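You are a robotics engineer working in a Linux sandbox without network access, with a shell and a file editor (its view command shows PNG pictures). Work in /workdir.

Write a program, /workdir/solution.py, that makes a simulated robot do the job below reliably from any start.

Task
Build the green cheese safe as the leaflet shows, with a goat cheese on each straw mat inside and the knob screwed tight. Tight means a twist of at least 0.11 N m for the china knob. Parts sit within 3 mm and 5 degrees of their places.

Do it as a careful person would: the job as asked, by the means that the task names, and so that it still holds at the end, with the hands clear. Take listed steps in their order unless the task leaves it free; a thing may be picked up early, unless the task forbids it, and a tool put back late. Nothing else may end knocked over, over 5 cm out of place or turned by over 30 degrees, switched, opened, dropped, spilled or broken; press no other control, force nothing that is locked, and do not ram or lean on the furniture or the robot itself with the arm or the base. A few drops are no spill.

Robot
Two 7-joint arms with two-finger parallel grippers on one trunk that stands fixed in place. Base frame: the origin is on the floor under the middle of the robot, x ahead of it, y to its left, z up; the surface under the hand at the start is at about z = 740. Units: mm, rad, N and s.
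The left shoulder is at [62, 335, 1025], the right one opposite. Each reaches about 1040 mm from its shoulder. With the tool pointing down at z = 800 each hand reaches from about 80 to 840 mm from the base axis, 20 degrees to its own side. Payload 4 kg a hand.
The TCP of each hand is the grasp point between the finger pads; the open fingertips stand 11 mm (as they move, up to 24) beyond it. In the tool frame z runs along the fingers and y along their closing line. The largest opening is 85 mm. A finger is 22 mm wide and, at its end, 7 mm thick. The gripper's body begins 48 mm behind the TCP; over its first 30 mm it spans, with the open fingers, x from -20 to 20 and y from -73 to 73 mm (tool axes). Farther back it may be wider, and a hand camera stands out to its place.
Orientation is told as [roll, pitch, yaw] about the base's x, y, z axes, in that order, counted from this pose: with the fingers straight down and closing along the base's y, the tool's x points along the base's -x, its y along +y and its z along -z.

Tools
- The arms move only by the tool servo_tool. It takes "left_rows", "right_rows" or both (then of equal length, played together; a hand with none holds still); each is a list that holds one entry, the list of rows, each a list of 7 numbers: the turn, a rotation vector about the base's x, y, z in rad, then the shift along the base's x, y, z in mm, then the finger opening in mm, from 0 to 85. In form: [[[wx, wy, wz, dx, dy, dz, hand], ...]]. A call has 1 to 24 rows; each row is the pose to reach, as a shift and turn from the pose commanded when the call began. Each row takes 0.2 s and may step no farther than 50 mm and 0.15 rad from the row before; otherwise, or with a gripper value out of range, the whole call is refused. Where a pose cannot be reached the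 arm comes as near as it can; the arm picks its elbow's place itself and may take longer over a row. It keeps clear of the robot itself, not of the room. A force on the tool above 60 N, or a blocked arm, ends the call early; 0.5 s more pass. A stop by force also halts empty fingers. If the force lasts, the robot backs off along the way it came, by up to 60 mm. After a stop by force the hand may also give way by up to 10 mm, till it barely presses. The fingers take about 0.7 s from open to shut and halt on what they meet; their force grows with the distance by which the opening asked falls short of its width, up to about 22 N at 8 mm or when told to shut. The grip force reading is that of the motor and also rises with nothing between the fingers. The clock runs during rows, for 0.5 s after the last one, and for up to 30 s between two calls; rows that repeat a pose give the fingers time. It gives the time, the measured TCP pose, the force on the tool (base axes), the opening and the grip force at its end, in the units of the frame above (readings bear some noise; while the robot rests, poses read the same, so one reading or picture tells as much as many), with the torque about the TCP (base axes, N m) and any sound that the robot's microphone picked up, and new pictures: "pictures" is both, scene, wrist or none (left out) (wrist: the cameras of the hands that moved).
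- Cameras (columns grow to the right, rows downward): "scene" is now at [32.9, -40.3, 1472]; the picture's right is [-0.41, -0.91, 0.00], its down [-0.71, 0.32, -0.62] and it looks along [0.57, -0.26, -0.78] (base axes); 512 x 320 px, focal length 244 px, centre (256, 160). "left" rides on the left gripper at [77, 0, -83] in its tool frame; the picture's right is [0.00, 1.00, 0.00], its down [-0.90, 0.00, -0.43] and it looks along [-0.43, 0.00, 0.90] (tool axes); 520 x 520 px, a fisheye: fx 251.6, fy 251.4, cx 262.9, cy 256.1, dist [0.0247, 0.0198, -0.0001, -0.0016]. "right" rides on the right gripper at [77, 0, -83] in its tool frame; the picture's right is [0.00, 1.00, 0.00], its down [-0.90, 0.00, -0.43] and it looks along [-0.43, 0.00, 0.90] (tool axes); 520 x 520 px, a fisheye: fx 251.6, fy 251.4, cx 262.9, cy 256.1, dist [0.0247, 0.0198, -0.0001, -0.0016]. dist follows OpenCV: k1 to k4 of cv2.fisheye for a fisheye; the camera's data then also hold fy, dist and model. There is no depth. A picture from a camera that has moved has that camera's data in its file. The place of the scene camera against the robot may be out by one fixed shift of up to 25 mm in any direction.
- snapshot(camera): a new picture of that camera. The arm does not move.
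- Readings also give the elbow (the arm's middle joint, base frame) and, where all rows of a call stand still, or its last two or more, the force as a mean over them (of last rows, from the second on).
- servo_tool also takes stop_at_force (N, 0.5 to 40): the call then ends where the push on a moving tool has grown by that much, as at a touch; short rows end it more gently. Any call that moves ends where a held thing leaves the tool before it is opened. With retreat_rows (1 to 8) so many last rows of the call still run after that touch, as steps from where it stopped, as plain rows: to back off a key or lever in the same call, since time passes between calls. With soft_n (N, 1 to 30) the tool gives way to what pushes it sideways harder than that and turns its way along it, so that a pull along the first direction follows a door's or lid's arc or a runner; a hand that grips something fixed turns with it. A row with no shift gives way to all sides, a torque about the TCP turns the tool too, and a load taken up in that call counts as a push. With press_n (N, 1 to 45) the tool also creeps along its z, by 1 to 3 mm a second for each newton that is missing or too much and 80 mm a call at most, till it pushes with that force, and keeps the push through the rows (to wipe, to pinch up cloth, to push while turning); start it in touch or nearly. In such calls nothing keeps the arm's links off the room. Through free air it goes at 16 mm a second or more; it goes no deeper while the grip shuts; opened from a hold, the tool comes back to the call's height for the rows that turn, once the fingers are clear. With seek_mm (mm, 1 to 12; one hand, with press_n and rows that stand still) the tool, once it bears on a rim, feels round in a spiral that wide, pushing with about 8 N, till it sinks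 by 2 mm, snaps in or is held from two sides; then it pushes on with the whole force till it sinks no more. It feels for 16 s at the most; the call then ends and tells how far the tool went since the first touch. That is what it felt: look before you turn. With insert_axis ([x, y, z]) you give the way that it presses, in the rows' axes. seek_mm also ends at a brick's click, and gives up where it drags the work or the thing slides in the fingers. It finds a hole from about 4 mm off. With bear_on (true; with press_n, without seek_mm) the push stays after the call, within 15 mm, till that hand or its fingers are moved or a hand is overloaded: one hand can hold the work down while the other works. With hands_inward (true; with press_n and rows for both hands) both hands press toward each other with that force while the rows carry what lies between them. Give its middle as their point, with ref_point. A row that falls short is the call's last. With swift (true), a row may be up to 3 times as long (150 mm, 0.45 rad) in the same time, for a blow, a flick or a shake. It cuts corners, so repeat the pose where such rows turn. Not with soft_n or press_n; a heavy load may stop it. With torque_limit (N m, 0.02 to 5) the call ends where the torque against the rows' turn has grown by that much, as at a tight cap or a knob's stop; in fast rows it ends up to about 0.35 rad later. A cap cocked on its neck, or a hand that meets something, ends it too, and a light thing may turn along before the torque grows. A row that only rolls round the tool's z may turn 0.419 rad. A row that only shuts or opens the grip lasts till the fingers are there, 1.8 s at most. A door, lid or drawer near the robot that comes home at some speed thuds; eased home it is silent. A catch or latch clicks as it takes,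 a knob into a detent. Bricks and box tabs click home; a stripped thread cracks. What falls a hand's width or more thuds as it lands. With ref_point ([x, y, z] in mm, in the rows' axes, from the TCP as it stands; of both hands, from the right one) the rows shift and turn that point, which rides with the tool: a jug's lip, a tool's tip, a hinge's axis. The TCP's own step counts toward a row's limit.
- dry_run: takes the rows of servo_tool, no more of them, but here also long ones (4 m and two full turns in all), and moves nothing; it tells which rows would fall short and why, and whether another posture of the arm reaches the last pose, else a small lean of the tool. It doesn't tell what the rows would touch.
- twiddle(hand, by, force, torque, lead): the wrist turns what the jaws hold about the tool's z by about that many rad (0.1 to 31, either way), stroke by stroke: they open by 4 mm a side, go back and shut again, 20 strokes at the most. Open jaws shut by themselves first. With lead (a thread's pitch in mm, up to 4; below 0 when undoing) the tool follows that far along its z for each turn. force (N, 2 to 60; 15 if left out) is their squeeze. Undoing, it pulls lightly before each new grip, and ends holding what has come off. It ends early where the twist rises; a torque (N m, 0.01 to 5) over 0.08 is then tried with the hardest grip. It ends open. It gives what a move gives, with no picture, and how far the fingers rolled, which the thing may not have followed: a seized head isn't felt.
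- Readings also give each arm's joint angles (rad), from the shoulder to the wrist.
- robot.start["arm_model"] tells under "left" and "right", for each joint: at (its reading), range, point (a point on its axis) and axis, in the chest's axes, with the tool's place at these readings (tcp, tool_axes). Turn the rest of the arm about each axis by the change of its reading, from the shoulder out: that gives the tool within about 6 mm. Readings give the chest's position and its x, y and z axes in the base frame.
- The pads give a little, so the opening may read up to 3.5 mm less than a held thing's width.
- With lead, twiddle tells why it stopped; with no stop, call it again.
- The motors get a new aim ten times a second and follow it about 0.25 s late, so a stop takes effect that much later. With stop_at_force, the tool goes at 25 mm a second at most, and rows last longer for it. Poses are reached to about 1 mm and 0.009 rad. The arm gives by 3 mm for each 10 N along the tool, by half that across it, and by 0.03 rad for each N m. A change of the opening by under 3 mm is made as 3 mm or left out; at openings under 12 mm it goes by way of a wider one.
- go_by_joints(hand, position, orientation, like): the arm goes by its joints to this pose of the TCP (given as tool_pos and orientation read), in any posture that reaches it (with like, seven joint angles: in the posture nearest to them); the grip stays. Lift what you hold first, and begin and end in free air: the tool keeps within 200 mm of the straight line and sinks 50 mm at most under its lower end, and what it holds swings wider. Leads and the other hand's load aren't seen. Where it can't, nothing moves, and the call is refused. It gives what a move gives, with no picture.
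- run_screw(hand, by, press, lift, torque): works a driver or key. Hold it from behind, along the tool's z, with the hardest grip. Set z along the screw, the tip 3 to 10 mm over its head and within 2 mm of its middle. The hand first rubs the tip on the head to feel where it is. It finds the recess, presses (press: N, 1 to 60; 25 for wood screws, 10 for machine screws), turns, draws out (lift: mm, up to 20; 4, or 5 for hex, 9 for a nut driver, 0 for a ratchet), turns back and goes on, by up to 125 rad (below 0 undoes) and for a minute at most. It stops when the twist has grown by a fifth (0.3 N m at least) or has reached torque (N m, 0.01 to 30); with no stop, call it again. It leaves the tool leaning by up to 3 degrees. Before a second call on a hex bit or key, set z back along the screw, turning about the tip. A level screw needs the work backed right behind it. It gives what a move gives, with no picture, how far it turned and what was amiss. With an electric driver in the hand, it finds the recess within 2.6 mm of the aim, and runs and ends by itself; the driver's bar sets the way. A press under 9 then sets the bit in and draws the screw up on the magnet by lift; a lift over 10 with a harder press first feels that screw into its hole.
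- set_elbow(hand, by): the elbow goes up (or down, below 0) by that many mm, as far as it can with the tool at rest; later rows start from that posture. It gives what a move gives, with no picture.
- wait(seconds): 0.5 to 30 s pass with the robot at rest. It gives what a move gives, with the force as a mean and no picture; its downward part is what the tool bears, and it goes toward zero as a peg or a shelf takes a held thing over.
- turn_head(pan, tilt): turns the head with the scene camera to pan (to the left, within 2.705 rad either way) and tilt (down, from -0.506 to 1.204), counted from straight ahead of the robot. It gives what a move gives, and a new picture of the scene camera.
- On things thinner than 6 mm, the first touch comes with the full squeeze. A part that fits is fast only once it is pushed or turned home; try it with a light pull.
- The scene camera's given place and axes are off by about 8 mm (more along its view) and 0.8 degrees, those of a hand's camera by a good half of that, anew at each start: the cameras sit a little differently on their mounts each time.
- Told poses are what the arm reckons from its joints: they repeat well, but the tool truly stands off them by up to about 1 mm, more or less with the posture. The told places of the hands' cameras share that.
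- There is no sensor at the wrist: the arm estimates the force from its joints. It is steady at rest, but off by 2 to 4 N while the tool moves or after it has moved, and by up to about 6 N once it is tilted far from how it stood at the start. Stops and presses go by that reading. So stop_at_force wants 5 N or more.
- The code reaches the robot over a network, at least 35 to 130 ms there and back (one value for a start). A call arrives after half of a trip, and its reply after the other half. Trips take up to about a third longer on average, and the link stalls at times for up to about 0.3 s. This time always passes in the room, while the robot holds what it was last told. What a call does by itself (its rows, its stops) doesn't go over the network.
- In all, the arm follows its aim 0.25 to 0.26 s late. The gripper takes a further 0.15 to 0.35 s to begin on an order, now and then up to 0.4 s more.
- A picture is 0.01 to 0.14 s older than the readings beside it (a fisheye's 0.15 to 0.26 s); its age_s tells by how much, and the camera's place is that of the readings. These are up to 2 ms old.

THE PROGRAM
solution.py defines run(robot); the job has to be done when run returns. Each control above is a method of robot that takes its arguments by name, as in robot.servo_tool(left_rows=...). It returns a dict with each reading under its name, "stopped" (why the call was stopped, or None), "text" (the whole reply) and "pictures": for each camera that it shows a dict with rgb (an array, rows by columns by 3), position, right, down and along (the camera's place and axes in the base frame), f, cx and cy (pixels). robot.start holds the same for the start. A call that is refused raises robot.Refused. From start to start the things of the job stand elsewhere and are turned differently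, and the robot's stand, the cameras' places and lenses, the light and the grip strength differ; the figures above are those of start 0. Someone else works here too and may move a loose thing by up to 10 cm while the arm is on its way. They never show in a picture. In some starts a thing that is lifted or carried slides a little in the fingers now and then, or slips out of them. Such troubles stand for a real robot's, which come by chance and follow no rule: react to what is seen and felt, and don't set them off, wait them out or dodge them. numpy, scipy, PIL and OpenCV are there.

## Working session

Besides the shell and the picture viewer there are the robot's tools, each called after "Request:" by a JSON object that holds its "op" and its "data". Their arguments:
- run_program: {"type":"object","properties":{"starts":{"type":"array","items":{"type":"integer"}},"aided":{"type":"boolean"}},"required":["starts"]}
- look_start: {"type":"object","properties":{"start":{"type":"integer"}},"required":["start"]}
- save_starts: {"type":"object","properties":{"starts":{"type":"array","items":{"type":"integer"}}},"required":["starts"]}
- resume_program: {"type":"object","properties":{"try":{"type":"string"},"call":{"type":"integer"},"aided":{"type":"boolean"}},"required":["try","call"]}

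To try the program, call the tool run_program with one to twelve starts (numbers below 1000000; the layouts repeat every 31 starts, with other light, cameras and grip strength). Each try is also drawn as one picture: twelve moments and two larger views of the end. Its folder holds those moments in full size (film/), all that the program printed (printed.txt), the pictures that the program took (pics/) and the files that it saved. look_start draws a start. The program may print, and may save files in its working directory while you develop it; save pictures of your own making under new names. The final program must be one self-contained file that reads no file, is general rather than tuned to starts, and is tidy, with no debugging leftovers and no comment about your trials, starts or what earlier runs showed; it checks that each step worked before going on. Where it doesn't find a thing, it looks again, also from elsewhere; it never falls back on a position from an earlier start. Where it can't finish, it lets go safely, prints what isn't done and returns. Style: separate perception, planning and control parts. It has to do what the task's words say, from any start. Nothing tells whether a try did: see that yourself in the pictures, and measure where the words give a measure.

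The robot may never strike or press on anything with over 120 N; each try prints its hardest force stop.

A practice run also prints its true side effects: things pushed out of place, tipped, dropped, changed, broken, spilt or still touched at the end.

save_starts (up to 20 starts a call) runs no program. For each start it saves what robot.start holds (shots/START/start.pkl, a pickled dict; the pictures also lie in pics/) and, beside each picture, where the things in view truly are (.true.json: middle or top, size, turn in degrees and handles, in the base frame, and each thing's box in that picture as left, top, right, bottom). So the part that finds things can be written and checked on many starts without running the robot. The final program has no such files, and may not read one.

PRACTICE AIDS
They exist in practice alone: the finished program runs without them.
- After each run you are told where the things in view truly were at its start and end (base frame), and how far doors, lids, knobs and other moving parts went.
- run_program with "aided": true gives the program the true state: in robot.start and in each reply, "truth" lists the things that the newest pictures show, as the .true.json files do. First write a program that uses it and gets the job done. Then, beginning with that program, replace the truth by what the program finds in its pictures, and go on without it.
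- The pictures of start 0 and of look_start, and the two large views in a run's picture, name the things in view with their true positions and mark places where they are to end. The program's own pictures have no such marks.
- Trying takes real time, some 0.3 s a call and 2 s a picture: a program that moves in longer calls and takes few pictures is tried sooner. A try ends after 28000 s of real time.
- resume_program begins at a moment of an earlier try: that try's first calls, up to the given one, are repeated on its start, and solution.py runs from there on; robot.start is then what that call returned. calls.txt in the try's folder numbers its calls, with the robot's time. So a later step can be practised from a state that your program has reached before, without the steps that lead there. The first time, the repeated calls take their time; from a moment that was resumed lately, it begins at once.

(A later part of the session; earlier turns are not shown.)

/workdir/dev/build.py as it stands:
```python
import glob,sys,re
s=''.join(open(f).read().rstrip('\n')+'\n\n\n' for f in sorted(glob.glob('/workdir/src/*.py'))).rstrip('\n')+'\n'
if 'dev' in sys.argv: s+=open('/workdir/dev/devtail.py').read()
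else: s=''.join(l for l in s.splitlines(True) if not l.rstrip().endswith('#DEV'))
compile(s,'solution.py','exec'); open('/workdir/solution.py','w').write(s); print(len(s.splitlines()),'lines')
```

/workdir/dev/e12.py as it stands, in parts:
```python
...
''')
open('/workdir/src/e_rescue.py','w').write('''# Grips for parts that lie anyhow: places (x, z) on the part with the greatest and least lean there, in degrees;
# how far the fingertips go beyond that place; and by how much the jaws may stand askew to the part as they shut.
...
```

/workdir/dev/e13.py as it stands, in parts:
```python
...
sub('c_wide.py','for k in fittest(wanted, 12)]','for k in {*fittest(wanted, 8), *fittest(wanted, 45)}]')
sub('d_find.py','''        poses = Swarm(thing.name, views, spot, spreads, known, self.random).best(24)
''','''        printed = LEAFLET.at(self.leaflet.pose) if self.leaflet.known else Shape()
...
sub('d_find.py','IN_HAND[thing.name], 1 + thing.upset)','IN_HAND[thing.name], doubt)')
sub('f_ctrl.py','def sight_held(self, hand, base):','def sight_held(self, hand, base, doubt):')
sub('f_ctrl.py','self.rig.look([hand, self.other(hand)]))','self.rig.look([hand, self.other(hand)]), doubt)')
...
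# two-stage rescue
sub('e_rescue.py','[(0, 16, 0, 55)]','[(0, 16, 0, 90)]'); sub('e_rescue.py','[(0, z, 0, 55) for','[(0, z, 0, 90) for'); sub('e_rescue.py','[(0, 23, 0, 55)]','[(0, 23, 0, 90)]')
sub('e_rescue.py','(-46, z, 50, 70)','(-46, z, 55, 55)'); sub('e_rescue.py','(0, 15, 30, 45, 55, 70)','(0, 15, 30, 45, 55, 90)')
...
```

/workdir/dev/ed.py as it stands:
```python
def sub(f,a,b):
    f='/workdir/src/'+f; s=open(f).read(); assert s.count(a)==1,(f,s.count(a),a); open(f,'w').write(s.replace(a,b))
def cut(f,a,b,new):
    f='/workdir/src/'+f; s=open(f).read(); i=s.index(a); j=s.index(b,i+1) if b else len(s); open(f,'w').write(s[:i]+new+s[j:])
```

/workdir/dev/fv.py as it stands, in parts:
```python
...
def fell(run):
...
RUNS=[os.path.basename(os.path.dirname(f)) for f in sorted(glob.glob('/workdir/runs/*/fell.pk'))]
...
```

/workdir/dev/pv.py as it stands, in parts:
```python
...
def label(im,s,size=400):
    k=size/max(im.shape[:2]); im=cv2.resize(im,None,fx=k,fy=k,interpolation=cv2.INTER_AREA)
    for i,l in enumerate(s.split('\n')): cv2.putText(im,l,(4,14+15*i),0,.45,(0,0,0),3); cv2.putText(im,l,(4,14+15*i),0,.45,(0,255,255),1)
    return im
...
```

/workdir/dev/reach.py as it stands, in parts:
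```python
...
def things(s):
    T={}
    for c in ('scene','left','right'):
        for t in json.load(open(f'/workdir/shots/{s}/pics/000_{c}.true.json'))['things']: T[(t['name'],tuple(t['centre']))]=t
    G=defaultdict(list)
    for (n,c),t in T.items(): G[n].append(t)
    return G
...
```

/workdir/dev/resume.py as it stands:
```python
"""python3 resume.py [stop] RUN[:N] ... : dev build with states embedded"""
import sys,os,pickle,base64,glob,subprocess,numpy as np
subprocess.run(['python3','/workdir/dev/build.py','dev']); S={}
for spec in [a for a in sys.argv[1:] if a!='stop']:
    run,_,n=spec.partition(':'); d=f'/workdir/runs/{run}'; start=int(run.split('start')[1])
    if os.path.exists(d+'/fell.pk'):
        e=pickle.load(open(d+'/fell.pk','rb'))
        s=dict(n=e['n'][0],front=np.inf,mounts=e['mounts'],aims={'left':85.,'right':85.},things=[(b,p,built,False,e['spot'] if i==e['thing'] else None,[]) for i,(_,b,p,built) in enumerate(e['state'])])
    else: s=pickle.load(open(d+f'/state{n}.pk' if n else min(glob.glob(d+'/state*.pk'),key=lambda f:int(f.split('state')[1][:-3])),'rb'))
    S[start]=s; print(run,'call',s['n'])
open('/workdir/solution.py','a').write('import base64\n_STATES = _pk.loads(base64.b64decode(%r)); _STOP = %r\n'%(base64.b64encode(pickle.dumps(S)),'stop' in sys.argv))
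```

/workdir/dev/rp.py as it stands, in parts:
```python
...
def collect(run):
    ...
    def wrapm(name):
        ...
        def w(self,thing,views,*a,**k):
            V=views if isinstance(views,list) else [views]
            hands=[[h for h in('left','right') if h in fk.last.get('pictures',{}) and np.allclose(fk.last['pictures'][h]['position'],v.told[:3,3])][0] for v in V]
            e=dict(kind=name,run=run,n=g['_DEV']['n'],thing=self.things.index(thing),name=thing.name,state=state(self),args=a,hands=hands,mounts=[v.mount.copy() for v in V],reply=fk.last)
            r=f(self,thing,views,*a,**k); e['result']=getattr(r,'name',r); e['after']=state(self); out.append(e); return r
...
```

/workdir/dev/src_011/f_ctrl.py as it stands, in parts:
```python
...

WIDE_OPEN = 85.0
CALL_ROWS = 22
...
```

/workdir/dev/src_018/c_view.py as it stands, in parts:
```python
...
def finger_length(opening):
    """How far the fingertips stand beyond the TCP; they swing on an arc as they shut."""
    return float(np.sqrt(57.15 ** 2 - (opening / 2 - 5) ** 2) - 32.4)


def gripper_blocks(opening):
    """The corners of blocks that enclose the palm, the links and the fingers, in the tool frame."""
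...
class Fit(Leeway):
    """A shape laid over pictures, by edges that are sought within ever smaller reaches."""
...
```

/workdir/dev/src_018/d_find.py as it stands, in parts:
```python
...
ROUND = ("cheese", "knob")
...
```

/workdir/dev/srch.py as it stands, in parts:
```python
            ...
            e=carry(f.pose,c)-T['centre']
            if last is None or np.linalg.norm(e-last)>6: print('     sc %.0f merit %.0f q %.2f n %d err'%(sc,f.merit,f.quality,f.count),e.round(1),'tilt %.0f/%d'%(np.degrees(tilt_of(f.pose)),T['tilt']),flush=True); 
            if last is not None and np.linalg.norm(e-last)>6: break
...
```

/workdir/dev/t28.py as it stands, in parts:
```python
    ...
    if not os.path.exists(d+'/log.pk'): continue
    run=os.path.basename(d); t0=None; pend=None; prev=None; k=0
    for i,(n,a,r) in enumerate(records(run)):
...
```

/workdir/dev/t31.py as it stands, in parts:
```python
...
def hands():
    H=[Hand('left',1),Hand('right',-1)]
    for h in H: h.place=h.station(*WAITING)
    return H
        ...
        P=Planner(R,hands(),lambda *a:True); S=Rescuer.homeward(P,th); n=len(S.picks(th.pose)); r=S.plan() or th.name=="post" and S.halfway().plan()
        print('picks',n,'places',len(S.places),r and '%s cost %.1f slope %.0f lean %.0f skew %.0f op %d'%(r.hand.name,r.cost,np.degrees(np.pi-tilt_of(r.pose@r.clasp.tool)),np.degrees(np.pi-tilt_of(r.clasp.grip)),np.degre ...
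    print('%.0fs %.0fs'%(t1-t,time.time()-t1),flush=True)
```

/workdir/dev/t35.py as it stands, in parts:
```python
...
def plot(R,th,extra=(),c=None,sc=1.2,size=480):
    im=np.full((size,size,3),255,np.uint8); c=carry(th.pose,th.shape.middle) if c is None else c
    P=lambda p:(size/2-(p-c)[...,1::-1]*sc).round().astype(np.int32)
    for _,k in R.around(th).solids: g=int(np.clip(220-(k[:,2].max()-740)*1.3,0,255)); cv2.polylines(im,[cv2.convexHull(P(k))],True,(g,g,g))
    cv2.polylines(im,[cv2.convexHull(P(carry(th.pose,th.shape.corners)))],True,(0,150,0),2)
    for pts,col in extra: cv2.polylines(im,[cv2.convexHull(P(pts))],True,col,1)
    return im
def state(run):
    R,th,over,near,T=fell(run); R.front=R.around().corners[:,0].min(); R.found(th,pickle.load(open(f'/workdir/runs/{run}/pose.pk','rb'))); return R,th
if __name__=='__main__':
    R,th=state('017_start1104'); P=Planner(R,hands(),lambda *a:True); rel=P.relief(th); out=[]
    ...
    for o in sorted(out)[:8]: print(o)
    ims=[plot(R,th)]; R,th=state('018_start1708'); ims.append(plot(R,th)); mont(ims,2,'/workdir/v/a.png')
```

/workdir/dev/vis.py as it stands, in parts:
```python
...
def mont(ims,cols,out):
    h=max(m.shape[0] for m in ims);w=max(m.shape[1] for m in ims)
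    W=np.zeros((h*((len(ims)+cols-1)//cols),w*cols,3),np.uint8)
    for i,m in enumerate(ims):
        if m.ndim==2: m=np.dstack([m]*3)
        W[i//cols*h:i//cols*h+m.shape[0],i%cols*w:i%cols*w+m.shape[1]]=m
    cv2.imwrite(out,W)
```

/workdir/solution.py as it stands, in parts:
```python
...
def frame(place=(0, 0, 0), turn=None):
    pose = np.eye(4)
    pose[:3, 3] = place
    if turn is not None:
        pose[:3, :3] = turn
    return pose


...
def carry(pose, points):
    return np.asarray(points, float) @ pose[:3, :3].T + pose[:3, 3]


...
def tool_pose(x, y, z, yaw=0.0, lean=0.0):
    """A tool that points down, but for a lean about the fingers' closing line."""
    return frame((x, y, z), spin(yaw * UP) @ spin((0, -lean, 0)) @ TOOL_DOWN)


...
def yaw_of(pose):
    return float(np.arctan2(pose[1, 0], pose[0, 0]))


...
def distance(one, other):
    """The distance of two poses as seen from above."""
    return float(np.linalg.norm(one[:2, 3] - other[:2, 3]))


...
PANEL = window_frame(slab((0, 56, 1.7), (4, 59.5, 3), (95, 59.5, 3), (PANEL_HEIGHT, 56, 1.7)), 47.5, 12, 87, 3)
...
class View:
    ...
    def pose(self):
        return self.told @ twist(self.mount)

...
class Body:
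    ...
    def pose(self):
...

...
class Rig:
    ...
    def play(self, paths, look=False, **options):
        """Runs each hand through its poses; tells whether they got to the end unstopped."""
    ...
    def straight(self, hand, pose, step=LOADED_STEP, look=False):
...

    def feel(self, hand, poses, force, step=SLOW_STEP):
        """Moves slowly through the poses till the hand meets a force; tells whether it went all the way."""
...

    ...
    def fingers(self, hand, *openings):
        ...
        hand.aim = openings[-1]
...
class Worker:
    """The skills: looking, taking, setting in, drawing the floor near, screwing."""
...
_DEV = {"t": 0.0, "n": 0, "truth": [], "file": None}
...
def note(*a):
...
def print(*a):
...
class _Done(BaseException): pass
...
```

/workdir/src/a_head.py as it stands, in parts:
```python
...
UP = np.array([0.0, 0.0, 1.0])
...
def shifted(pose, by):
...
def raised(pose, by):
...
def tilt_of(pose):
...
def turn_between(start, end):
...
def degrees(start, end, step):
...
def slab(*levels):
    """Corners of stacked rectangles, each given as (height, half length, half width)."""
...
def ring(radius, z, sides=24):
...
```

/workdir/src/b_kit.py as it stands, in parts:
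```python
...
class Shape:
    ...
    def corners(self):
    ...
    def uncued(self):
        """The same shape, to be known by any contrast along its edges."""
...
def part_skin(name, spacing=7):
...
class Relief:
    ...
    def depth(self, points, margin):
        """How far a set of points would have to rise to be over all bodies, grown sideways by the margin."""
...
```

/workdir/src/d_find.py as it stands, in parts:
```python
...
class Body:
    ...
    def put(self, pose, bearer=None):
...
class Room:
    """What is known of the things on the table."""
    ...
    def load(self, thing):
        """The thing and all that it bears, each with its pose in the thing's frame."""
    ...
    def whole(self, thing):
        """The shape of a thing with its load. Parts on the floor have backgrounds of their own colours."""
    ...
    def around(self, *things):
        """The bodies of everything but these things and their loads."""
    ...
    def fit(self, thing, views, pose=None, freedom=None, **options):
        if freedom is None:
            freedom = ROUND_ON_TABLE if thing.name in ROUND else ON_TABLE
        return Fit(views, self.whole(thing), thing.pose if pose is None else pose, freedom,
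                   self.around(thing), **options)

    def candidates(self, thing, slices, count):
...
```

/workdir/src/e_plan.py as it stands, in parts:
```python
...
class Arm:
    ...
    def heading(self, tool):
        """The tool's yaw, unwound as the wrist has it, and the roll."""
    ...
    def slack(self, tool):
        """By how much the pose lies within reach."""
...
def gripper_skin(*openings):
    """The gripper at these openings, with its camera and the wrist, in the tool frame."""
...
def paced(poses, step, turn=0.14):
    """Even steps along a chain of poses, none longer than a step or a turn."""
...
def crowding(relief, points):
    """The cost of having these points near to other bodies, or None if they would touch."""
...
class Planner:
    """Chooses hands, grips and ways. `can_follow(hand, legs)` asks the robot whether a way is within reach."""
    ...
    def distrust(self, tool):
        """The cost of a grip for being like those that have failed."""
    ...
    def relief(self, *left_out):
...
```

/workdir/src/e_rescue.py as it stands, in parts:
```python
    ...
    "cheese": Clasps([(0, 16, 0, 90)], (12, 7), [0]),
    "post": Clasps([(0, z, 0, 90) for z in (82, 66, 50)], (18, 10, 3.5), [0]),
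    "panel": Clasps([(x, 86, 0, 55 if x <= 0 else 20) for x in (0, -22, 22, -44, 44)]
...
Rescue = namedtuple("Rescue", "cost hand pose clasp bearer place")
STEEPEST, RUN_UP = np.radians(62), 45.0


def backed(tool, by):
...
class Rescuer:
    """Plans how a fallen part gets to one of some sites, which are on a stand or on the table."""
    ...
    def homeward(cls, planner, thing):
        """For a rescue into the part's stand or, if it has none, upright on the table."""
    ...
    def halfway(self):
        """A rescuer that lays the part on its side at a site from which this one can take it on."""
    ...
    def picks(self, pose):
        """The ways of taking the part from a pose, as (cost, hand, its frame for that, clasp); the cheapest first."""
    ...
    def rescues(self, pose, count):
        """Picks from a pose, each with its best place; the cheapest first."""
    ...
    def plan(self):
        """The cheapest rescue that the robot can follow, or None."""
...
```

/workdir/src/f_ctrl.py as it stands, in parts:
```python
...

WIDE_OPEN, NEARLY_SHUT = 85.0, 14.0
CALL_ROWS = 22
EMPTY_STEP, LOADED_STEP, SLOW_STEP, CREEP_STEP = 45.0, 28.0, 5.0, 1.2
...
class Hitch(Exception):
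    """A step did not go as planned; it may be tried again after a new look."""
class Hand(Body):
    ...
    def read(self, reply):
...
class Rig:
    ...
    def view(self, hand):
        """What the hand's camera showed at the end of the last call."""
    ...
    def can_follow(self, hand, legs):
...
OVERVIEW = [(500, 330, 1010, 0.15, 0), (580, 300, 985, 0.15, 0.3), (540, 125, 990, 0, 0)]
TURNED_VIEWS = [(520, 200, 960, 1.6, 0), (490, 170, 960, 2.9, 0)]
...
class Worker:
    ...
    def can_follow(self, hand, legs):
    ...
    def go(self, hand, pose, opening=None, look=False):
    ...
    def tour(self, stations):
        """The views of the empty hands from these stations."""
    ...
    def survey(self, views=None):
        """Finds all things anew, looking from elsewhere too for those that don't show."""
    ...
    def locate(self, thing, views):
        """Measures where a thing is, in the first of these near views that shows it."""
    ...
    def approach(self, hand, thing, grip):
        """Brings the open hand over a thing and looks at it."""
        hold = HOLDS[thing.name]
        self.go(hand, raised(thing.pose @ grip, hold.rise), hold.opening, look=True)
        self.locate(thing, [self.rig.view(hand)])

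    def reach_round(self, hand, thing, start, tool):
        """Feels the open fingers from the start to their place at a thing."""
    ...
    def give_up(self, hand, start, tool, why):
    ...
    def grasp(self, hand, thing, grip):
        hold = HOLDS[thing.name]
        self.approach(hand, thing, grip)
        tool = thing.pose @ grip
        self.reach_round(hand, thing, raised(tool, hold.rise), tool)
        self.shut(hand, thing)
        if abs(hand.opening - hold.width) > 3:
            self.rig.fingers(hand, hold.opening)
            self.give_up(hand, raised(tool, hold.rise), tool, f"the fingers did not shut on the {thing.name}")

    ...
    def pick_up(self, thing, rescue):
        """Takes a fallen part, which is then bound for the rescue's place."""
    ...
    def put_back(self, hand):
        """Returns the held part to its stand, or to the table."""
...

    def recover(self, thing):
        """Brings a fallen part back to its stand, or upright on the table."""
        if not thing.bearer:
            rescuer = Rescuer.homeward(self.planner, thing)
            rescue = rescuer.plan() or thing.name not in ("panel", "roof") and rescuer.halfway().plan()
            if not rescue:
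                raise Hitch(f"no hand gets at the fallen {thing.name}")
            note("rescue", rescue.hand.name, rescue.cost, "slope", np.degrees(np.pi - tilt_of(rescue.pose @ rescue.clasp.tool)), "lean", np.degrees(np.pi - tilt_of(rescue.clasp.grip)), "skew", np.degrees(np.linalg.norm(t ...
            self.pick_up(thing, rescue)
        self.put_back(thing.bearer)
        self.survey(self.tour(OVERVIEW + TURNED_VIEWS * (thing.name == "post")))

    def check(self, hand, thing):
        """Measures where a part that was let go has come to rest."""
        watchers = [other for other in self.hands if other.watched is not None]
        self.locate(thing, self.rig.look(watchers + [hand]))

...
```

```bash
cd /workdir/dev && python3 - <<'E'
from fv import *
for run in RUNS:
    R,th,over,near,T=fell(run); print(run,th.name,th.last_seen[:3,3].round(),T and (T['centre'],T['yaw'],T['tilt'],T['foot_top_z']))
E
ls /workdir/runs/024*; cat /workdir/runs/024*/notes.txt | tail -20 | cut -c1-200; tail -40 /workdir/runs/024*/solution.py | cut -c1-200
```

```text
017_start1003 post [546. 140. 913.] ([657.0, 98.0, 763.0], 7.0, 102, [737.0, 789.0])
017_start1104 post [ 598. -162.  900.] ([641.0, -115.0, 753.0], -167.0, 90, [740.0, 766.0])
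018_start1207 post [ 736. -220.  959.] ([735.0, -220.0, 810.0], -97.0, 0, [746.0, 874.0])
018_start1308 panel [ 576. -110.  996.] ([553.0, -168.0, 789.0], -1.0, 6, [740.0, 839.0])
018_start1409 panel [ 626. -146.  996.] ([589.0, -214.0, 769.0], -44.0, 92, [764.0, 774.0])
018_start1607 panel [ 610. -331.  938.] ([583.0, -390.0, 795.0], 19.0, 2, [745.0, 844.0])
018_start1708 panel [452. -68. 990.] ([451.0, -82.0, 769.0], 20.0, 88, [764.0, 775.0])
018_start1809 panel [ 549.  -39. 1000.] ([630.0, -68.0, 800.0], -74.0, 90, [740.0, 859.0])
018_start1910 panel [ 483. -323.  900.] ([488.0, -393.0, 794.0], -1.0, 0, [745.0, 844.0])
018_start2005 post [464.  64. 918.] ([397.0, -8.0, 753.0], -174.0, 90, [740.0, 766.0])
018_start2106 post [ 534. -150.  908.] ([573.0, -153.0, 832.0], -15.0, 0, [768.0, 896.0])
018_start2211 roof [540. 127. 964.] ([518.0, 211.0, 783.0], -104.0, 9, [740.0, 825.0])
018_start2312 roof [512. -68. 964.] ([542.0, 197.0, 766.0], -160.0, 152, [700.0, 832.0])
calls.txt
film
film.png
log.pk
notes.txt
pics
printed.txt
solution.py
state106.pk
109 234s update floor [0.72 1186 [-0.30 1.12 0.000]]
109 234s update rack [0.78 1228 [0.36 1.05 -0.000]]
109 234s update holder [0.67 488 [-0.51 -0.26 0.000]]
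109 234s update leaflet [0.78 592 [0.80 -0.13 -0.001]]
109 234s update knob [0.79 115 [0.094 -0.042]]
109 234s update panel None
111 237s dry left 4 ok
113 240s dry left 4 ok
115 243s dry left 3 ok
117 245s dry left 3 ok
119 248s dry left 3 ok
121 250s dry left 4 ok
122 253s hunt panel [[676 0.77 451.0 -83.0 770.0] [675 0.78 451.0 -83.0 770.0] [675 0.77 451.0 -83.0 769.0] [674 0.78 451.0 -83.0 770.0]]
122 253s found True None 86.1 <panel 451,-83,770 err 0.1,-1.3,0.6 y1 t88>
122 253s survey [] <roof 548,302,768 err -0.3,-0.8,0.5 y0 t0> <floor 458,44,754 err 0.9,-0.3,0.0 y0 t0> <rack 453,-161,752 err 1.1,0.2,0.0 y-0 t0> <holder 619,-240,750 err 0.5,-0.8,0.0 y-1 t0> <leafle
122 253s panel [451.1 -83.3 769.6] [[0.94 -0.017 -0.35] [0.35 0.067 0.93] [0.007 -1.00 0.068]] rack [453.1 -160.8 740.0] 0.027
126 279s stopped stopped in row 17 (right hand): the force on the tool changed by as much as
126 279s touch [-0.14 -0.20 -0.61] [0.10 -1.40 -0.30]
127 281s drag [-12.1 -0.10 -1.01] [3.80 -2.00 3.70] [[gauze panel [443.0 -82.0 769.0] 22.0 88] [panel holder [452.0 -161.0 752.0] -88.0 0]]
128 284s drag [-26.9 -1.30 -1.01] [5.60 -2.70 7.60] [[gauze panel [438.0 -85.0 769.0] 20.0 88] [panel holder [452.0 -161.0 752.0] -88.0 0]]
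                things=[(ix(t.bearer), t.place, t.built, t.upset, t.last_seen, [(ix(b), p) for b, p in t.seats]) for t in R.things])
_survey, _ready, _recover = Worker.survey, Worker.get_ready, Worker.recover
def _saving(self, views=None):
    if views is None: _pk.dump(_state(self), open('state%d.pk' % _DEV['n'], 'wb')); note('STATE saved')
    return _survey(self, views)
def _restoring(self):
    S = _STATES.get(_START)
    if not S or _DEV['last']['time_s'] < 5: return _ready(self)
    R = self.room; ob = lambda b: None if b is None else R.things[b] if isinstance(b, int) else [h for h in self.hands if h.name == b][0]
    _DEV['n'], _DEV['drops'], R.front = S['n'], [], S['front']
    for h in self.hands: h.mount[:] = S['mounts'][h.name]; h.aim = S['aims'][h.name]
    for t, (b, p, built, upset, seen, seats) in zip(R.things, S['things']):
        t.bearer, t.place, t.built, t.upset, t.last_seen, t.seats = ob(b), p, built, upset, seen, [(ob(b), p) for b, p in seats]
        if isinstance(b, str): t.bearer.thing = t
    self.survey()
def _stopping(self, thing):
    _recover(self, thing)
    if _STOP and not any(t.upset for t in self.room.things): print('RECOVERED', _fmt(thing)); raise _Done()
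Worker.survey, Worker.get_ready, Worker.recover = _saving, _restoring, _stopping
_STATES, _STOP = {}, False
_run2 = run
def run(robot):
    try: _run2(robot)
    except _Done: pass
import base64
_STATES = _pk.loads(base64.b64decode(b'gASVVgwAAAAAAAB9lE2sBn2UKIwBbpRLaowFZnJvbnSUR3/wAAAAAAAAjAZtb3VudHOUfZQojARsZWZ0lIwWbnVtcHkuX2NvcmUubXVsdGlhcnJheZSMDF9yZWNvbnN0cnVjdJSTlIwFbnVtcHmUjAduZGFycmF5l
def _exp(self, thing):
    hand, rig = self.hands[1], self.rig
    c = carry(thing.pose, PANEL.middle); note('panel', c, thing.pose[:3, :3], 'rack', self.room.rack.pose[:3, 3], yaw_of(self.room.rack.pose))
    d = unit((self.room.rack.pose[:3, 3] - c) * (1, 1, 0)); p = c + 30 * d
    tool = tool_pose(p[0], p[1], c[2] + 3 + 24.7, yaw_of(self.room.rack.pose) % np.pi - np.pi)
    tool = min([tool @ turned(k * QUARTER) for k in range(4)], key=lambda t: self.planner.relief(thing).depth(carry(t, gripper_skin(14.0)), 6) + 1000 * (hand.arm.slack(t) < 0))
    self.go(hand, raised(tool, 20), 14.0)
    rig.feel(hand, [raised(tool, -6)], 5, 1.5); note('touch', hand.pose[:3, 3] - tool[:3, 3], rig.reply['right_contact_force'])
    for k, (n, by) in enumerate(((4, (-15, 0, 0)), (7, (-15, 0, 0)))):
        rig.play({hand: paced([hand.pose, shifted(hand.pose, by)], 3)}, True, press_n=n)
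        note('drag', hand.pose[:3, 3] - tool[:3, 3], rig.reply['right_contact_force'], [(t['name'], t['centre'], t['yaw'], t['tilt']) for t in _DEV['truth'] if t['name'] == 'panel holder' or t['name']
    rig.straight(hand, raised(hand.pose, 80), 10, True)
    raise _Done()
Worker.recover = _exp
```

```bash
cd /workdir/dev && python3 - <<'E'
from ed import *
sub('d_find.py','''        return Fit(views, self.whole(thing), thing.pose if pose is None else pose, freedom,
                   self.around(thing), **options)
''','''        shape, others = self.whole(thing), self.around(thing)
        fit = Fit(views, shape, thing.pose if pose is None else pose, freedom, others, **options)
        if thing.name in ROUND and not fit.shows and fit.quality > 0.3:
            before_pale = Fit(views, shape.uncued(), fit.pose, freedom, others, (3, 2, 2))
            return before_pale if before_pale.quality > 0.72 else fit
        return fit
''')
sub('f_ctrl.py','''        self.go(hand, raised(thing.pose @ grip, hold.rise), hold.opening, look=True)
        self.locate(thing, [self.rig.view(hand)])
''','''        tool = thing.pose @ grip
        self.go(hand, raised(tool, hold.rise), hold.opening, look=True)
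        self.planner.failed.append(tool)
        self.locate(thing, [self.rig.view(hand)])
        self.planner.failed.pop()
''')
sub('../dev/t28.py',"t0=None;","t0=0; p0=None;")
s=open('rp.py').read()
s=s.replace("            V=views if isinstance(views,list) else [views]\n","            if name=='sight_held': return f(self,thing,views,*a,**k)\n            V=views if isinstance(views,list) else [views]\n")
open('rp.py','w').write(s)
E
python3 t28.py '01[2-6]*' 2>&1 | grep -v takes | cut -c1-220; python3 t28.py '025*' | grep -v takes | cut -c1-220; for d in /workdir/runs/01[2-6]*; do echo -n "$(basename $d):$(grep -c slipped $d/printed.txt) "; done; python3 calls.py 025_start117 120 128 | cut -c1-250
```

```text
013_start95 21 take 1 t since take 24.1 from [766.3, 166.8, 767.4] at [875.9, 240.6, 767.6] w 60.8 49.8 stopped in row 6 (left rows 6 []
014_start64 23 take 2 t since take 2.8 from [876.9, 238.4, 767.8] at [818.9, 167.7, 800.0] w 49.7 48.0 stopped in row 5 (left rows 21 []
014_start64 148 take 10 t since take 3.0 from [604.6, -322.0, 831.8] at [617.3, -251.5, 953.2] w 6.0 0.0 stopped in row 6 (righ rows 10 []
      [('gauze panel', [657.0, -247.0, 769.0], 90)]
014_start82 24 take 1 t since take 25.7 from [784.1, 95.6, 766.9] at [857.3, 292.7, 767.3] w 60.0 54.3 stopped in row 6 (left rows 6 []
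014_start95 21 take 1 t since take 22.3 from [766.8, 167.0, 767.2] at [875.2, 240.8, 767.9] w 60.8 49.8 stopped in row 6 (left rows 6 []
014_start95 232 take 10 t since take 4.9 from [596.4, -362.9, 831.4] at [547.1, -124.0, 983.2] w 6.1 0.0 stopped in row 14 (rig rows 14 []
      [('grooved post', [563.0, -194.0, 819.0], 4), ('gauze panel', [545.0, -128.0, 889.0], 43)]
015_start103 35 take 3 t since take 1.8 from [626.3, -15.1, 795.1] at [626.1, -14.9, 817.2] w 49.6 48.0 stopped in row 4 (left rows 4 []
015_start103 208 take 13 t since take 4.1 from [592.6, -288.4, 831.6] at [523.1, -84.3, 989.5] w 6.0 0.0 stopped in row 12 (rig rows 14 ['heard: thud']
      [('gauze panel', [544.0, -96.0, 781.0], 35)]
025_start111 21 take 1 t since take 21.3 from [622.6, 328.7, 767.0] at [543.0, 310.3, 766.4] w 60.8 55.1 stopped in row 6 (left rows 6 []
025_start115 21 take 1 t since take 20.9 from [525.1, 294.0, 767.5] at [736.0, 103.3, 767.9] w 61.2 58.0 stopped in row 6 (left rows 6 []
025_start117 126 take 9 t since take 3.1 from [502.8, -297.2, 831.5] at [521.9, -224.9, 927.4] w 6.0 0.0 stopped in row 6 (righ rows 12 []
      [('gauze panel', [540.0, -231.0, 767.0], 90)]
012_start70:0 013_start67:0 013_start70:0 013_start82:0 013_start95:0 014_start101:0 014_start64:2 014_start67:0 014_start70:0 014_start82:0 014_start95:1 015_start102:0 015_start103:2 015_start104:0 015_start105:0 015_start106:0 015_start107:0 015_start108:0 015_start109:0 016_start103:0 120 256s l n13 d[-116,424,136] aim20 pos[419.4,440.7,1040.4] rpy[0,0,23] w19.6 g0.1 F[1.1,1.5,0.9] 
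122 259s r n9 d[83,144,-159] aim20 pos[502.8,-295.7,880.8] rpy[0,0,-33] w20.0 g0.0 F[1.4,-1.9,0.5] 
123 262s r n12 d[0,-1,-50] aim20 pos[502.8,-297.3,831.5] rpy[0,0,-33] w20.0 g0.1 F[-1.4,-0.8,-1.0] 
124 263s r n1 d[0,0,0] aim0 pos[502.8,-297.2,831.5] rpy[0,0,-33] w6.0 g22.0 F[-1.3,-1.0,-1.0] 
125 264s r n4 d[0,0,22] aim0 pos[502.2,-296.6,853.1] rpy[0,0,-33] w6.0 g21.7 F[-0.9,-1.1,-0.7] 
126 266s r n12 d[49,178,129] aim0 pos[521.9,-224.9,927.4] rpy[0,0,-17] w0.0 g18.6 F[0.5,-2.4,0.5] in row 6 : the held thing left the tool;
127 268s r n1 d[0,0,0] aim20 pos[522.0,-225.3,927.3] rpy[0,0,-17] w20.0 g0.0 F[0.0,-1.9,1.9] 
128 271s l n8 d[80,-110,-30] aim85 pos[500.4,330.0,1010.0] rpy[0,0,8] w85.3 g0.1 F[0.3,-0.1,0.8] 
128 271s r n8 d[-22,-105,83] aim85 pos[500.1,-329.2,1009.9] rpy[0,0,-9] w85.3 g0.1 F[0.0,-1.1,-0.3] 
```

```bash
cd /workdir && python3 dev/resume.py 025_start117:127 && cat >> solution.py <<'E'
def _exp(self, thing):
    hand, rig = self.hands[1], self.rig
    P = thing.pose; c = carry(P, PANEL.middle); note('panel', c, P[:3, :3])
    far = max((6.0, 93.0), key=lambda z: distance(P @ frame((0, 0, z)), self.room.rack.pose))
    near = 99 - far
    yaw = yaw_of(self.room.rack.pose) % np.pi - np.pi
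    yaw = yaw_of(P) % np.pi - np.pi
    def at(x, z, h): p = carry(P, (x, 0, z)); return tool_pose(p[0], p[1], 770 + h, yaw)
    tp = lambda: [(t['centre'], t['yaw'], t['tilt']) for t in _DEV['truth'] if t['name'] == 'gauze panel' and t['centre'][2] < 790 or t['tilt'] > 5 and t['name'] == 'gauze panel']
    self.go(hand, at(0, 49.5, 24.7 + 20), 0.0)
    for x, z in ((0, 49.5), (53.5, 49.5), (-25, 49.5)):
        tool = at(x, z, 24.7)
        rig.straight(hand, raised(tool, 10), 10)
        rig.feel(hand, [raised(tool, -8)], 6, 1.0); note('touch', x, z, hand.pose[:3, 3] - tool[:3, 3], rig.reply['right_contact_force'])
        rig.play({hand: [hand.pose] * 6}, True, press_n=5); note('press', hand.pose[:3, 3] - tool[:3, 3], rig.reply['right_contact_force'], tp())
        rig.straight(hand, raised(tool, 10), 10)
    tool = at(0, far, 24.0)
    rig.straight(hand, raised(tool, 12), 10); rig.fingers(hand, 26)
    rig.straight(hand, raised(tool, -2), 2, True); note('down', hand.pose[:3, 3] - tool[:3, 3], rig.reply['right_contact_force'], tp())
    rig.fingers(hand, 0); note('shut', hand.opening, hand.squeeze, rig.reply['right_contact_force'])
    rig.straight(hand, raised(tool, 30), 3, True); note('lift', hand.opening, hand.squeeze, tp())
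    raise _Done()
Worker.recover = _exp
E
```

```text
2286 lines
025_start117 call 127
```

Request:
{"op": "resume_program", "data": {"try": "runs/025_start117", "call": 127, "aided": true}}

```text
start 117: the program ran to its end; ended at 353 s after 35 calls; force stops 0; side effects: none; picture: runs/026_start117/film.png
truly, at the start (base frame, mm): cheese safe floor middle [542.0, -50.0, 754.0], turned 7.0 degrees; grooved post middle [693.0, -183.0, 810.0], turned -91.0 degrees; gauze panel middle [547.0, -226.0, 794.0], turned -33.0 degrees; grooved post middle [693.0, -241.0, 810.0], turned -91.0 degrees; gauze panel middle [524.0, -261.0, 794.0], turned -33.0 degrees; grooved post middle [692.0, -299.0, 810.0], turned -1.0 degrees; gauze panel middle [501.0, -296.0, 794.0], turned -33.0 degrees; grooved post middle [691.0, -357.0, 810.0], turned -1.0 degrees; gauze panel middle [478.0, -331.0, 794.0], turned -33.0 degrees; goat cheese middle [787.0, 300.0, 756.0], turned 118.0 degrees; goat cheese middle [674.0, 293.0, 756.0], turned -150.0 degrees; cheese safe roof middle [528.0, 155.0, 768.0], turned -88.0 degrees; china knob middle [680.0, 172.0, 757.0], turned 45.0 degrees; panel holder middle [512.0, -278.0, 752.0], turned -123.0 degrees; post holder middle [692.0, -270.0, 750.0], turned -91.0 degrees; cheese safe leaflet middle [836.0, -28.0, 873.0], turned -90.0 degrees
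truly, at the end (base frame, mm): cheese safe floor middle [542.0, -50.0, 754.0], turned 7.0 degrees; grooved post middle [466.0, 8.0, 818.0], turned -83.0 degrees; gauze panel middle [610.0, -43.0, 817.0], turned -83.0 degrees; grooved post middle [602.0, 25.0, 818.0], turned -173.0 degrees; gauze panel middle [534.0, 17.0, 817.0], turned 7.0 degrees; grooved post middle [483.0, -127.0, 818.0], turned 7.0 degrees; gauze panel middle [543.0, -225.0, 767.0], turned -32.0 degrees; grooved post middle [618.0, -110.0, 818.0], turned 97.0 degrees; gauze panel middle [478.0, -331.0, 794.0], turned -33.0 degrees; goat cheese middle [562.0, -26.0, 784.0], turned 110.0 degrees; goat cheese middle [524.0, -76.0, 784.0], turned -158.0 degrees; cheese safe roof middle [528.0, 155.0, 768.0], turned -88.0 degrees; china knob middle [680.0, 172.0, 757.0], turned 45.0 degrees; panel holder middle [513.0, -278.0, 752.0], turned -123.0 degrees; post holder middle [692.0, -270.0, 750.0], turned -91.0 degrees; cheese safe leaflet middle [836.0, -28.0, 873.0], turned -90.0 degrees
time 353.0 calls 162 cpu 10
```

```bash
cd /workdir && tail -16 runs/026*/notes.txt | cut -c1-250
```

```text
138 288s dry left 5 ok
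141 298s dry right 4 ok
143 301s dry right 3 ok
144 303s hunt panel [[600 0.77 540.0 -231.0 766.0] [582 0.75 540.0 -231.0 767.0] [582 0.75 540.0 -231.0 767.0] [577 0.77 540.0 -231.0 766.0]]
144 303s found True None 89.6 <panel 540,-231,766 err -0.4,-0.2,-0.8 y-0 t90>
144 303s survey [] <roof 528,153,768 err -0.1,-1.6,0.5 y0 t0> <floor 543,-51,754 err 0.6,-1.0,0.0 y0 t0> <rack 514,-279,752 err 1.7,-0.6,0.0 y0 t0> <holder 693,-271,750 err 0.9,-0.6,0.0 y0 t0> <leaflet 839,-29,872> <knob 680,171,757 err -0.4,-1.1,0.0
144 303s panel [539.6 -231.2 766.2] [[0.84 -0.015 0.55] [-0.55 0.017 0.84] [-0.022 -1.00 0.006]]
147 319s touch 0 49.5 [0.20 0.056 -7.80] [0.000 -1.40 0.30]
148 322s press [0.20 -0.24 -14.0] [0.40 -0.60 4.90] [[[540.0 -231.0 767.0] -33.0 90]]
151 329s touch 53.5 49.5 [-0.35 -0.15 -7.80] [0.40 -1.50 -1.50]
152 331s press [-0.15 0.45 -14.0] [-2.50 -1.00 6.60] [[[539.0 -231.0 767.0] -33.0 90]]
155 339s touch -25 49.5 [0.41 0.77 -8.80] [-0.90 -0.70 -0.40]
156 341s press [0.51 0.57 -14.0] [0.000 -1.70 4.90] [[[539.0 -231.0 767.0] -33.0 90]]
160 348s down [0.87 0.17 -0.10] [0.10 -1.10 3.50] [[[539.0 -231.0 767.0] -33.0 90]]
161 350s shut 0.000 18.7 [-1.30 0.10 0.20]
162 353s lift 0.000 18.2 [[[543.0 -225.0 767.0] -32.0 90]]
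```

```bash
cd /workdir/dev && python3 - <<'E'
from ed import *
sub('e_rescue.py','''STEEPEST, RUN_UP = np.radians(62), 45.0
''','''Drag = namedtuple("Drag", "cost hand tool shift")
STEEPEST, RUN_UP, NEARLY_SHUT = np.radians(62), 45.0, 14.0
''')
sub('f_ctrl.py','WIDE_OPEN, NEARLY_SHUT = 85.0, 14.0','WIDE_OPEN = 85.0')
open('/workdir/src/e_rescue.py','a').write('''
    def borne(self, point, rim):
        """Whether a point on the underside of the part would lie on something, so far from that thing's rim."""
        return self.relief.depth(point[None], -rim) > -6

    def shifts(self, top):
        """The shifts by which the part, with this face on top, can be slid without meeting anything or tipping."""
        points = carry(self.thing.pose, part_skin(self.thing.name))
        under = top.mean(axis=0) - self.hold.width * UP
        for way in ring(1, 0, 16):
            for shift in np.outer(np.arange(8, 130, 8), way):
                if self.relief.depth(points + shift, -4) > 3:
                    break
                if self.borne(under + shift, 12):
                    yield shift

    def presses(self, top, shift):
        """The drags by which fingertips on this face make the shift; the cheapest first."""
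        found, body = [], gripper_skin(NEARLY_SHUT)
        for spot in top:
            if all(self.borne(spot + share * shift - self.hold.width * UP, 12) for share in (0, 0.5, 1)):
                for yaw, lean in itertools.product(degrees(0, 360, 30), (0, 0.25, -0.25)):
                    tool = backed(tool_pose(*spot + 11 * abs(lean) * UP, yaw, lean), finger_length(NEARLY_SHUT))
                    costs = [crowding(self.relief, carry(tool, body) + share * shift) for share in (0, 0.5, 1)]
                    found += [Drag(max(costs) + 8 * abs(lean) + np.linalg.norm(spot - top.mean(axis=0)) / 30
                                   + 0.3 * abs(hand.arm.heading(tool)[1] - 0.8) + self.planner.distrust(tool),
                                   hand, tool, shift)
                              for hand in self.planner.hands if None not in costs
                              and min(hand.arm.slack(shifted(tool, by + RUN_UP * UP)) for by in (0, shift)) > 0]
        return sorted(found, key=lambda drag: drag.cost)

    def drag(self):
        """How to slide a part that lies flat to where it can be picked up; or None."""
        pose, shape = self.thing.pose, self.thing.shape
        side = np.abs(pose[2, :2]).argmax()
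        if abs(pose[2, side]) < 0.97 or shape.corners[:, side].max() > self.hold.width:
            return None
        spans = np.maximum(np.ptp(shape.corners, axis=0) / 2 - 22, 0)
        top = np.unique(list(itertools.product((-1, 0, 1), repeat=3)) * spans + 0.0, axis=0) + shape.middle
        top = carry(pose, top) + self.hold.width / 2 * UP
        shifts = sorted(self.shifts(top), key=np.linalg.norm)
        ends = [(rescue.cost + np.linalg.norm(shift) / 40, shift) for shift in shifts[::1 + len(shifts) // 60]
                for rescue in self.rescues(shifted(pose, shift), 8)[3:4]]
        for _, shift in sorted(ends, key=lambda end: end[0])[:8]:
            for drag in self.presses(top, shift)[:4]:
                start = raised(drag.tool, RUN_UP)
                fetching = self.planner.way(drag.hand, start, NEARLY_SHUT)
                if fetching and self.planner.can_follow(
                        drag.hand, fetching + [[start, drag.tool], [drag.tool, shifted(drag.tool, shift)]]):
                    return drag
        return None
''')
cut('f_ctrl.py','    def recover(self, thing):','    def check(self','''    def drag(self, thing, drag):
        """Slides a fallen part along what it lies on, with the fingertips pressed on it."""
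        hand, tool, rig = drag.hand, drag.tool, self.rig
        self.go(hand, raised(tool, RUN_UP), NEARLY_SHUT)
        self.reach_round(hand, thing, hand.pose, raised(tool, 7))
        if rig.feel(hand, [raised(tool, -7)], 5, CREEP_STEP):
            self.give_up(hand, raised(tool, RUN_UP), tool, f"the fingers did not meet the {thing.name}")
        rig.play({hand: paced([hand.pose, shifted(hand.pose, drag.shift)], 3)}, press_n=7, insert_axis=[0, 0, -1])
        thing.put(shifted(thing.pose, drag.shift))
        note("dragged", drag.shift, hand.pose[:3, 3] - tool[:3, 3], rig.reply[hand.name + "_contact_force"])  #DEV
        rig.straight(hand, raised(hand.pose, RUN_UP), 10)

    def recover(self, thing):
        """Brings a fallen part back to its stand, or upright on the table, or a step nearer to that."""
        if not thing.bearer:
            rescuer = Rescuer.homeward(self.planner, thing)
            rescue = rescuer.plan() or thing.name not in ("panel", "roof") and rescuer.halfway().plan()
            drag = None if rescue else rescuer.drag()
            if rescue:
                note("rescue", rescue.hand.name, rescue.cost, "slope", np.degrees(np.pi - tilt_of(rescue.pose @ rescue.clasp.tool)), "lean", np.degrees(np.pi - tilt_of(rescue.clasp.grip)), "skew", np.degrees(np.linalg.norm(turn_between(rescue.clasp.grip, rescue.clasp.tool))), rescue.clasp.grip[:3, 3], rescue.clasp.opening)  #DEV
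                self.pick_up(thing, rescue)
            elif drag:
                self.drag(thing, drag)
            else:
                raise Hitch(f"no hand gets at the fallen {thing.name}")
        if thing.bearer:
            self.put_back(thing.bearer)
        self.survey(self.tour(OVERVIEW + TURNED_VIEWS * (thing.name == "post")))

''')
E
cat > st.py <<'E'
from t35 import *
def st(spec):
    run,_,n=spec.partition(':')
    if not n: return state(run)
    S=pickle.load(open(f'/workdir/runs/{run}/state{n}.pk','rb')); R=Room(); R.front=S['front']; ob=lambda b:None if b is None or isinstance(b,str) else R.things[b]
    for t,(b,p,built,upset,seen,seats) in zip(R.things,S['things']): t.bearer,t.place,t.built,t.upset,t.last_seen,t.seats=ob(b),p,built,upset,seen,[(ob(b),p) for b,p in seats]
    return R,[t for t in R.things if t.upset][0]
def desc(r): return r and '%s cost %.1f slope %.0f lean %.0f skew %.0f op %d'%(r.hand.name,r.cost,np.degrees(np.pi-tilt_of(r.pose@r.clasp.tool)),np.degrees(np.pi-tilt_of(r.clasp.grip)),np.degrees(np.linalg.norm(turn_between(r.clasp.grip,r.clasp.tool))),r.clasp.opening)
if __name__=='__main__':
    ims=[]
    for spec in sys.argv[1:]:
        R,th=st(spec); P=Planner(R,hands(),lambda *a:True); S=Rescuer.homeward(P,th); t=time.time(); r=S.plan(); t1=time.time(); extra=[]; pose=th.pose
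        print(spec,th.name,'tilt %.0f'%np.degrees(tilt_of(pose)),'picks',len(S.picks(pose)),desc(r),'%.1fs'%(t1-t),end=' ')
        if not r:
            d=S.drag(); print('drag',d and (d.hand.name,round(d.cost,1),d.shift.round()),'%.0fs'%(time.time()-t1),end=' ')
            if d:
                extra=[(carry(shifted(pose,d.shift),th.shape.corners),(0,0,255)),(carry(d.tool,slab((24,11,14))),(255,0,0))]; th.put(shifted(pose,d.shift)); r=S.plan(); th.put(pose); print(desc(r),end='')
        if r: extra+=[(carry(r.pose@r.clasp.tool,b),(255,0,255)) for b in gripper_blocks(r.clasp.opening)]
        print(); ims.append(label(plot(R,th,extra),spec[9:],480))
    mont(ims,min(4,len(ims)),'/workdir/v/a.png')
E
python3 st.py 025_start117:144 018_start1708 017_start1104
```

```text
025_start117:144 panel tilt 90 picks 0 None 0.6s drag ('right', np.float64(0.0), array([-64.,   0.,   0.])) 5s right cost 8.5 slope 48 lean 0 skew 42 op 27
018_start1708 panel tilt 86 picks 0 None 0.1s drag ('left', np.float64(1.4), array([-44., -18.,   0.])) 3s right cost 7.8 slope 56 lean 0 skew 30 op 23
017_start1104 post tilt 90 picks 0 None 0.1s drag None 2s 
```

View /workdir/v/a.png

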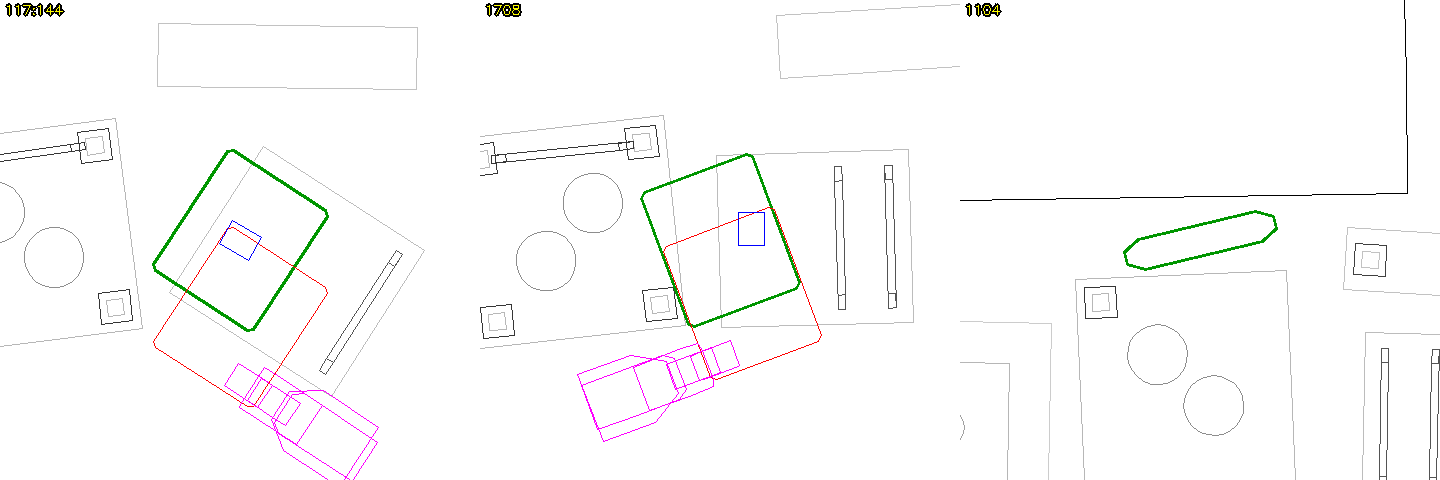

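```bash
cd /workdir/dev && python3 - <<'E'
from ed import *
sub('e_rescue.py','(18, 10, 3.5), [0]),','(18, 10, 3.5), (0, -13, 13)),')
from st import *
R,th=st('017_start1104'); P=Planner(R,hands(),lambda *a:True); S=Rescuer.homeward(P,th)
print(len(S.picks(th.pose)),desc(S.plan()))
top=carry(th.pose,[th.shape.middle])+13*UP
for s in list(S.shifts(top))[::3]: print(s.round(),len(S.picks(shifted(th.pose,s))),len(S.rescues(shifted(th.pose,s),8)),len(S.presses(top,s)),end=' | ')
E
python3 resume.py 025_start117:127 018_start1708
```

```text
0 None
[8. 0. 0.] 0 0 4 | [15.  6.  0.] 0 0 4 | [17. 17.  0.] 0 0 4 | [ 9. 22.  0.] 0 0 3 | [0. 8. 0.] 0 0 8 | [ 0. 32.  0.] 0 0 6 | [ 0. 56.  0.] 0 0 1 | [ 0. 80.  0.] 0 0 0 | [  0. 104.   0.] 10 1 0 | [  0. 128.   0.] 14 1 0 | [-9. 22.  0.] 0 0 4 | [-8.  0.  0.] 0 0 11 | [-3. -7.  0.] 0 0 15 | [ -0. -16.   0.] 0 0 12 | [ -0. -40.   0.] 0 0 10 | [ -0. -64.   0.] 0 0 3 | [  9. -22.   0.] 0 0 3 | [ 18. -44.   0.] 0 0 2 | [ 17. -17.   0.] 2 0 3 | 2355 lines
025_start117 call 127
018_start1708 call 106
```

Request:
{"op": "resume_program", "data": {"try": "runs/025_start117", "call": 127, "aided": true}}

```text
start 117: the program ran to its end; ended at 872 s after 177 calls; force stops 0; side effects: none; picture: runs/027_start117/film.png
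truly, at the start (base frame, mm): cheese safe floor middle [542.0, -50.0, 754.0], turned 7.0 degrees; grooved post middle [693.0, -183.0, 810.0], turned -91.0 degrees; gauze panel middle [547.0, -226.0, 794.0], turned -33.0 degrees; grooved post middle [693.0, -241.0, 810.0], turned -91.0 degrees; gauze panel middle [524.0, -261.0, 794.0], turned -33.0 degrees; grooved post middle [692.0, -299.0, 810.0], turned -1.0 degrees; gauze panel middle [501.0, -296.0, 794.0], turned -33.0 degrees; grooved post middle [691.0, -357.0, 810.0], turned -1.0 degrees; gauze panel middle [478.0, -331.0, 794.0], turned -33.0 degrees; goat cheese middle [787.0, 300.0, 756.0], turned 118.0 degrees; goat cheese middle [674.0, 293.0, 756.0], turned -150.0 degrees; cheese safe roof middle [528.0, 155.0, 768.0], turned -88.0 degrees; china knob middle [680.0, 172.0, 757.0], turned 45.0 degrees; panel holder middle [512.0, -278.0, 752.0], turned -123.0 degrees; post holder middle [692.0, -270.0, 750.0], turned -91.0 degrees; cheese safe leaflet middle [836.0, -28.0, 873.0], turned -90.0 degrees
truly, at the end (base frame, mm): cheese safe floor middle [542.0, -50.0, 754.0], turned 7.0 degrees; grooved post middle [466.0, 9.0, 818.0], turned -83.0 degrees; gauze panel middle [610.0, -43.0, 817.0], turned -83.0 degrees; grooved post middle [602.0, 25.0, 818.0], turned -173.0 degrees; gauze panel middle [534.0, 17.0, 817.0], turned 7.0 degrees; grooved post middle [483.0, -126.0, 818.0], turned 7.0 degrees; gauze panel middle [474.0, -59.0, 817.0], turned -83.0 degrees; grooved post middle [618.0, -110.0, 818.0], turned 96.0 degrees; gauze panel middle [550.0, -118.0, 817.0], turned 7.0 degrees; goat cheese middle [562.0, -26.0, 784.0], turned 110.0 degrees; goat cheese middle [524.0, -76.0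, 784.0], turned -158.0 degrees; cheese safe roof middle [542.0, -51.0, 896.0], turned -83.0 degrees; china knob middle [542.0, -51.0, 931.0], turned 37.0 degrees; panel holder middle [512.0, -279.0, 752.0], turned -123.0 degrees; hive roof middle [498.0, -685.0, 768.0], turned -90.0 degrees; post holder middle [692.0, -270.0, 750.0], turned -91.0 degrees
Hitch: the panel does not show on the rack
Hitch: the roof is not where it was
The cheese safe is built and its knob is tight.
time 872.4 calls 304 cpu 44
```

Request:
{"op": "resume_program", "data": {"try": "runs/018_start1708", "call": 106, "aided": true}}

```text
start 1708: the program ran to its end; ended at 742 s after 150 calls; force stops 0; side effects: none; picture: runs/028_start1708/film.png
truly, at the start (base frame, mm): cheese safe floor middle [457.0, 44.0, 754.0], turned 96.0 degrees; grooved post middle [613.0, -152.0, 810.0], turned -86.0 degrees; gauze panel middle [451.0, -98.0, 794.0], turned 2.0 degrees; grooved post middle [616.0, -210.0, 810.0], turned -86.0 degrees; gauze panel middle [452.0, -140.0, 794.0], turned 2.0 degrees; grooved post middle [620.0, -268.0, 810.0], turned 4.0 degrees; gauze panel middle [453.0, -182.0, 794.0], turned 2.0 degrees; grooved post middle [624.0, -326.0, 810.0], turned 4.0 degrees; gauze panel middle [454.0, -224.0, 794.0], turned 2.0 degrees; goat cheese middle [612.0, 100.0, 756.0], turned -72.0 degrees; goat cheese middle [757.0, 330.0, 756.0], turned 30.0 degrees; cheese safe roof middle [548.0, 303.0, 768.0], turned -77.0 degrees; china knob middle [708.0, 429.0, 757.0], turned 156.0 degrees; panel holder middle [452.0, -161.0, 752.0], turned -88.0 degrees; post holder middle [618.0, -239.0, 750.0], turned -86.0 degrees; cheese safe leaflet middle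 [767.0, -67.0, 873.0], turned -91.0 degrees
truly, at the end (base frame, mm): cheese safe floor middle [457.0, 44.0, 754.0], turned 96.0 degrees; grooved post middle [382.0, 105.0, 818.0], turned -84.0 degrees; gauze panel middle [525.0, 51.0, 817.0], turned -84.0 degrees; grooved post middle [518.0, 119.0, 818.0], turned -174.0 degrees; grooved post middle [396.0, -30.0, 818.0], turned 6.0 degrees; gauze panel middle [464.0, -24.0, 817.0], turned 6.0 degrees; grooved post middle [532.0, -16.0, 818.0], turned 96.0 degrees; gauze panel middle [389.0, 37.0, 817.0], turned -84.0 degrees; goat cheese middle [433.0, 64.0, 784.0], turned -66.0 degrees; goat cheese middle [481.0, 25.0, 784.0], turned 21.0 degrees; cheese safe roof middle [457.0, 44.0, 896.0], turned -83.0 degrees; china knob middle [457.0, 44.0, 931.0], turned 163.0 degrees; hive roof middle [448.0, -585.0, 768.0], turned -90.0 degrees; crown board middle [610.0, -585.0, 750.0], turned -90.0 degrees; panel holder middle [452.0, -161.0, 752.0], turned -88.0 degrees; post holder middle [618.0, -239.0, 750.0], turned -86.0 degrees
The cheese safe is built and its knob is tight.
time 741.8 calls 256 cpu 32
```

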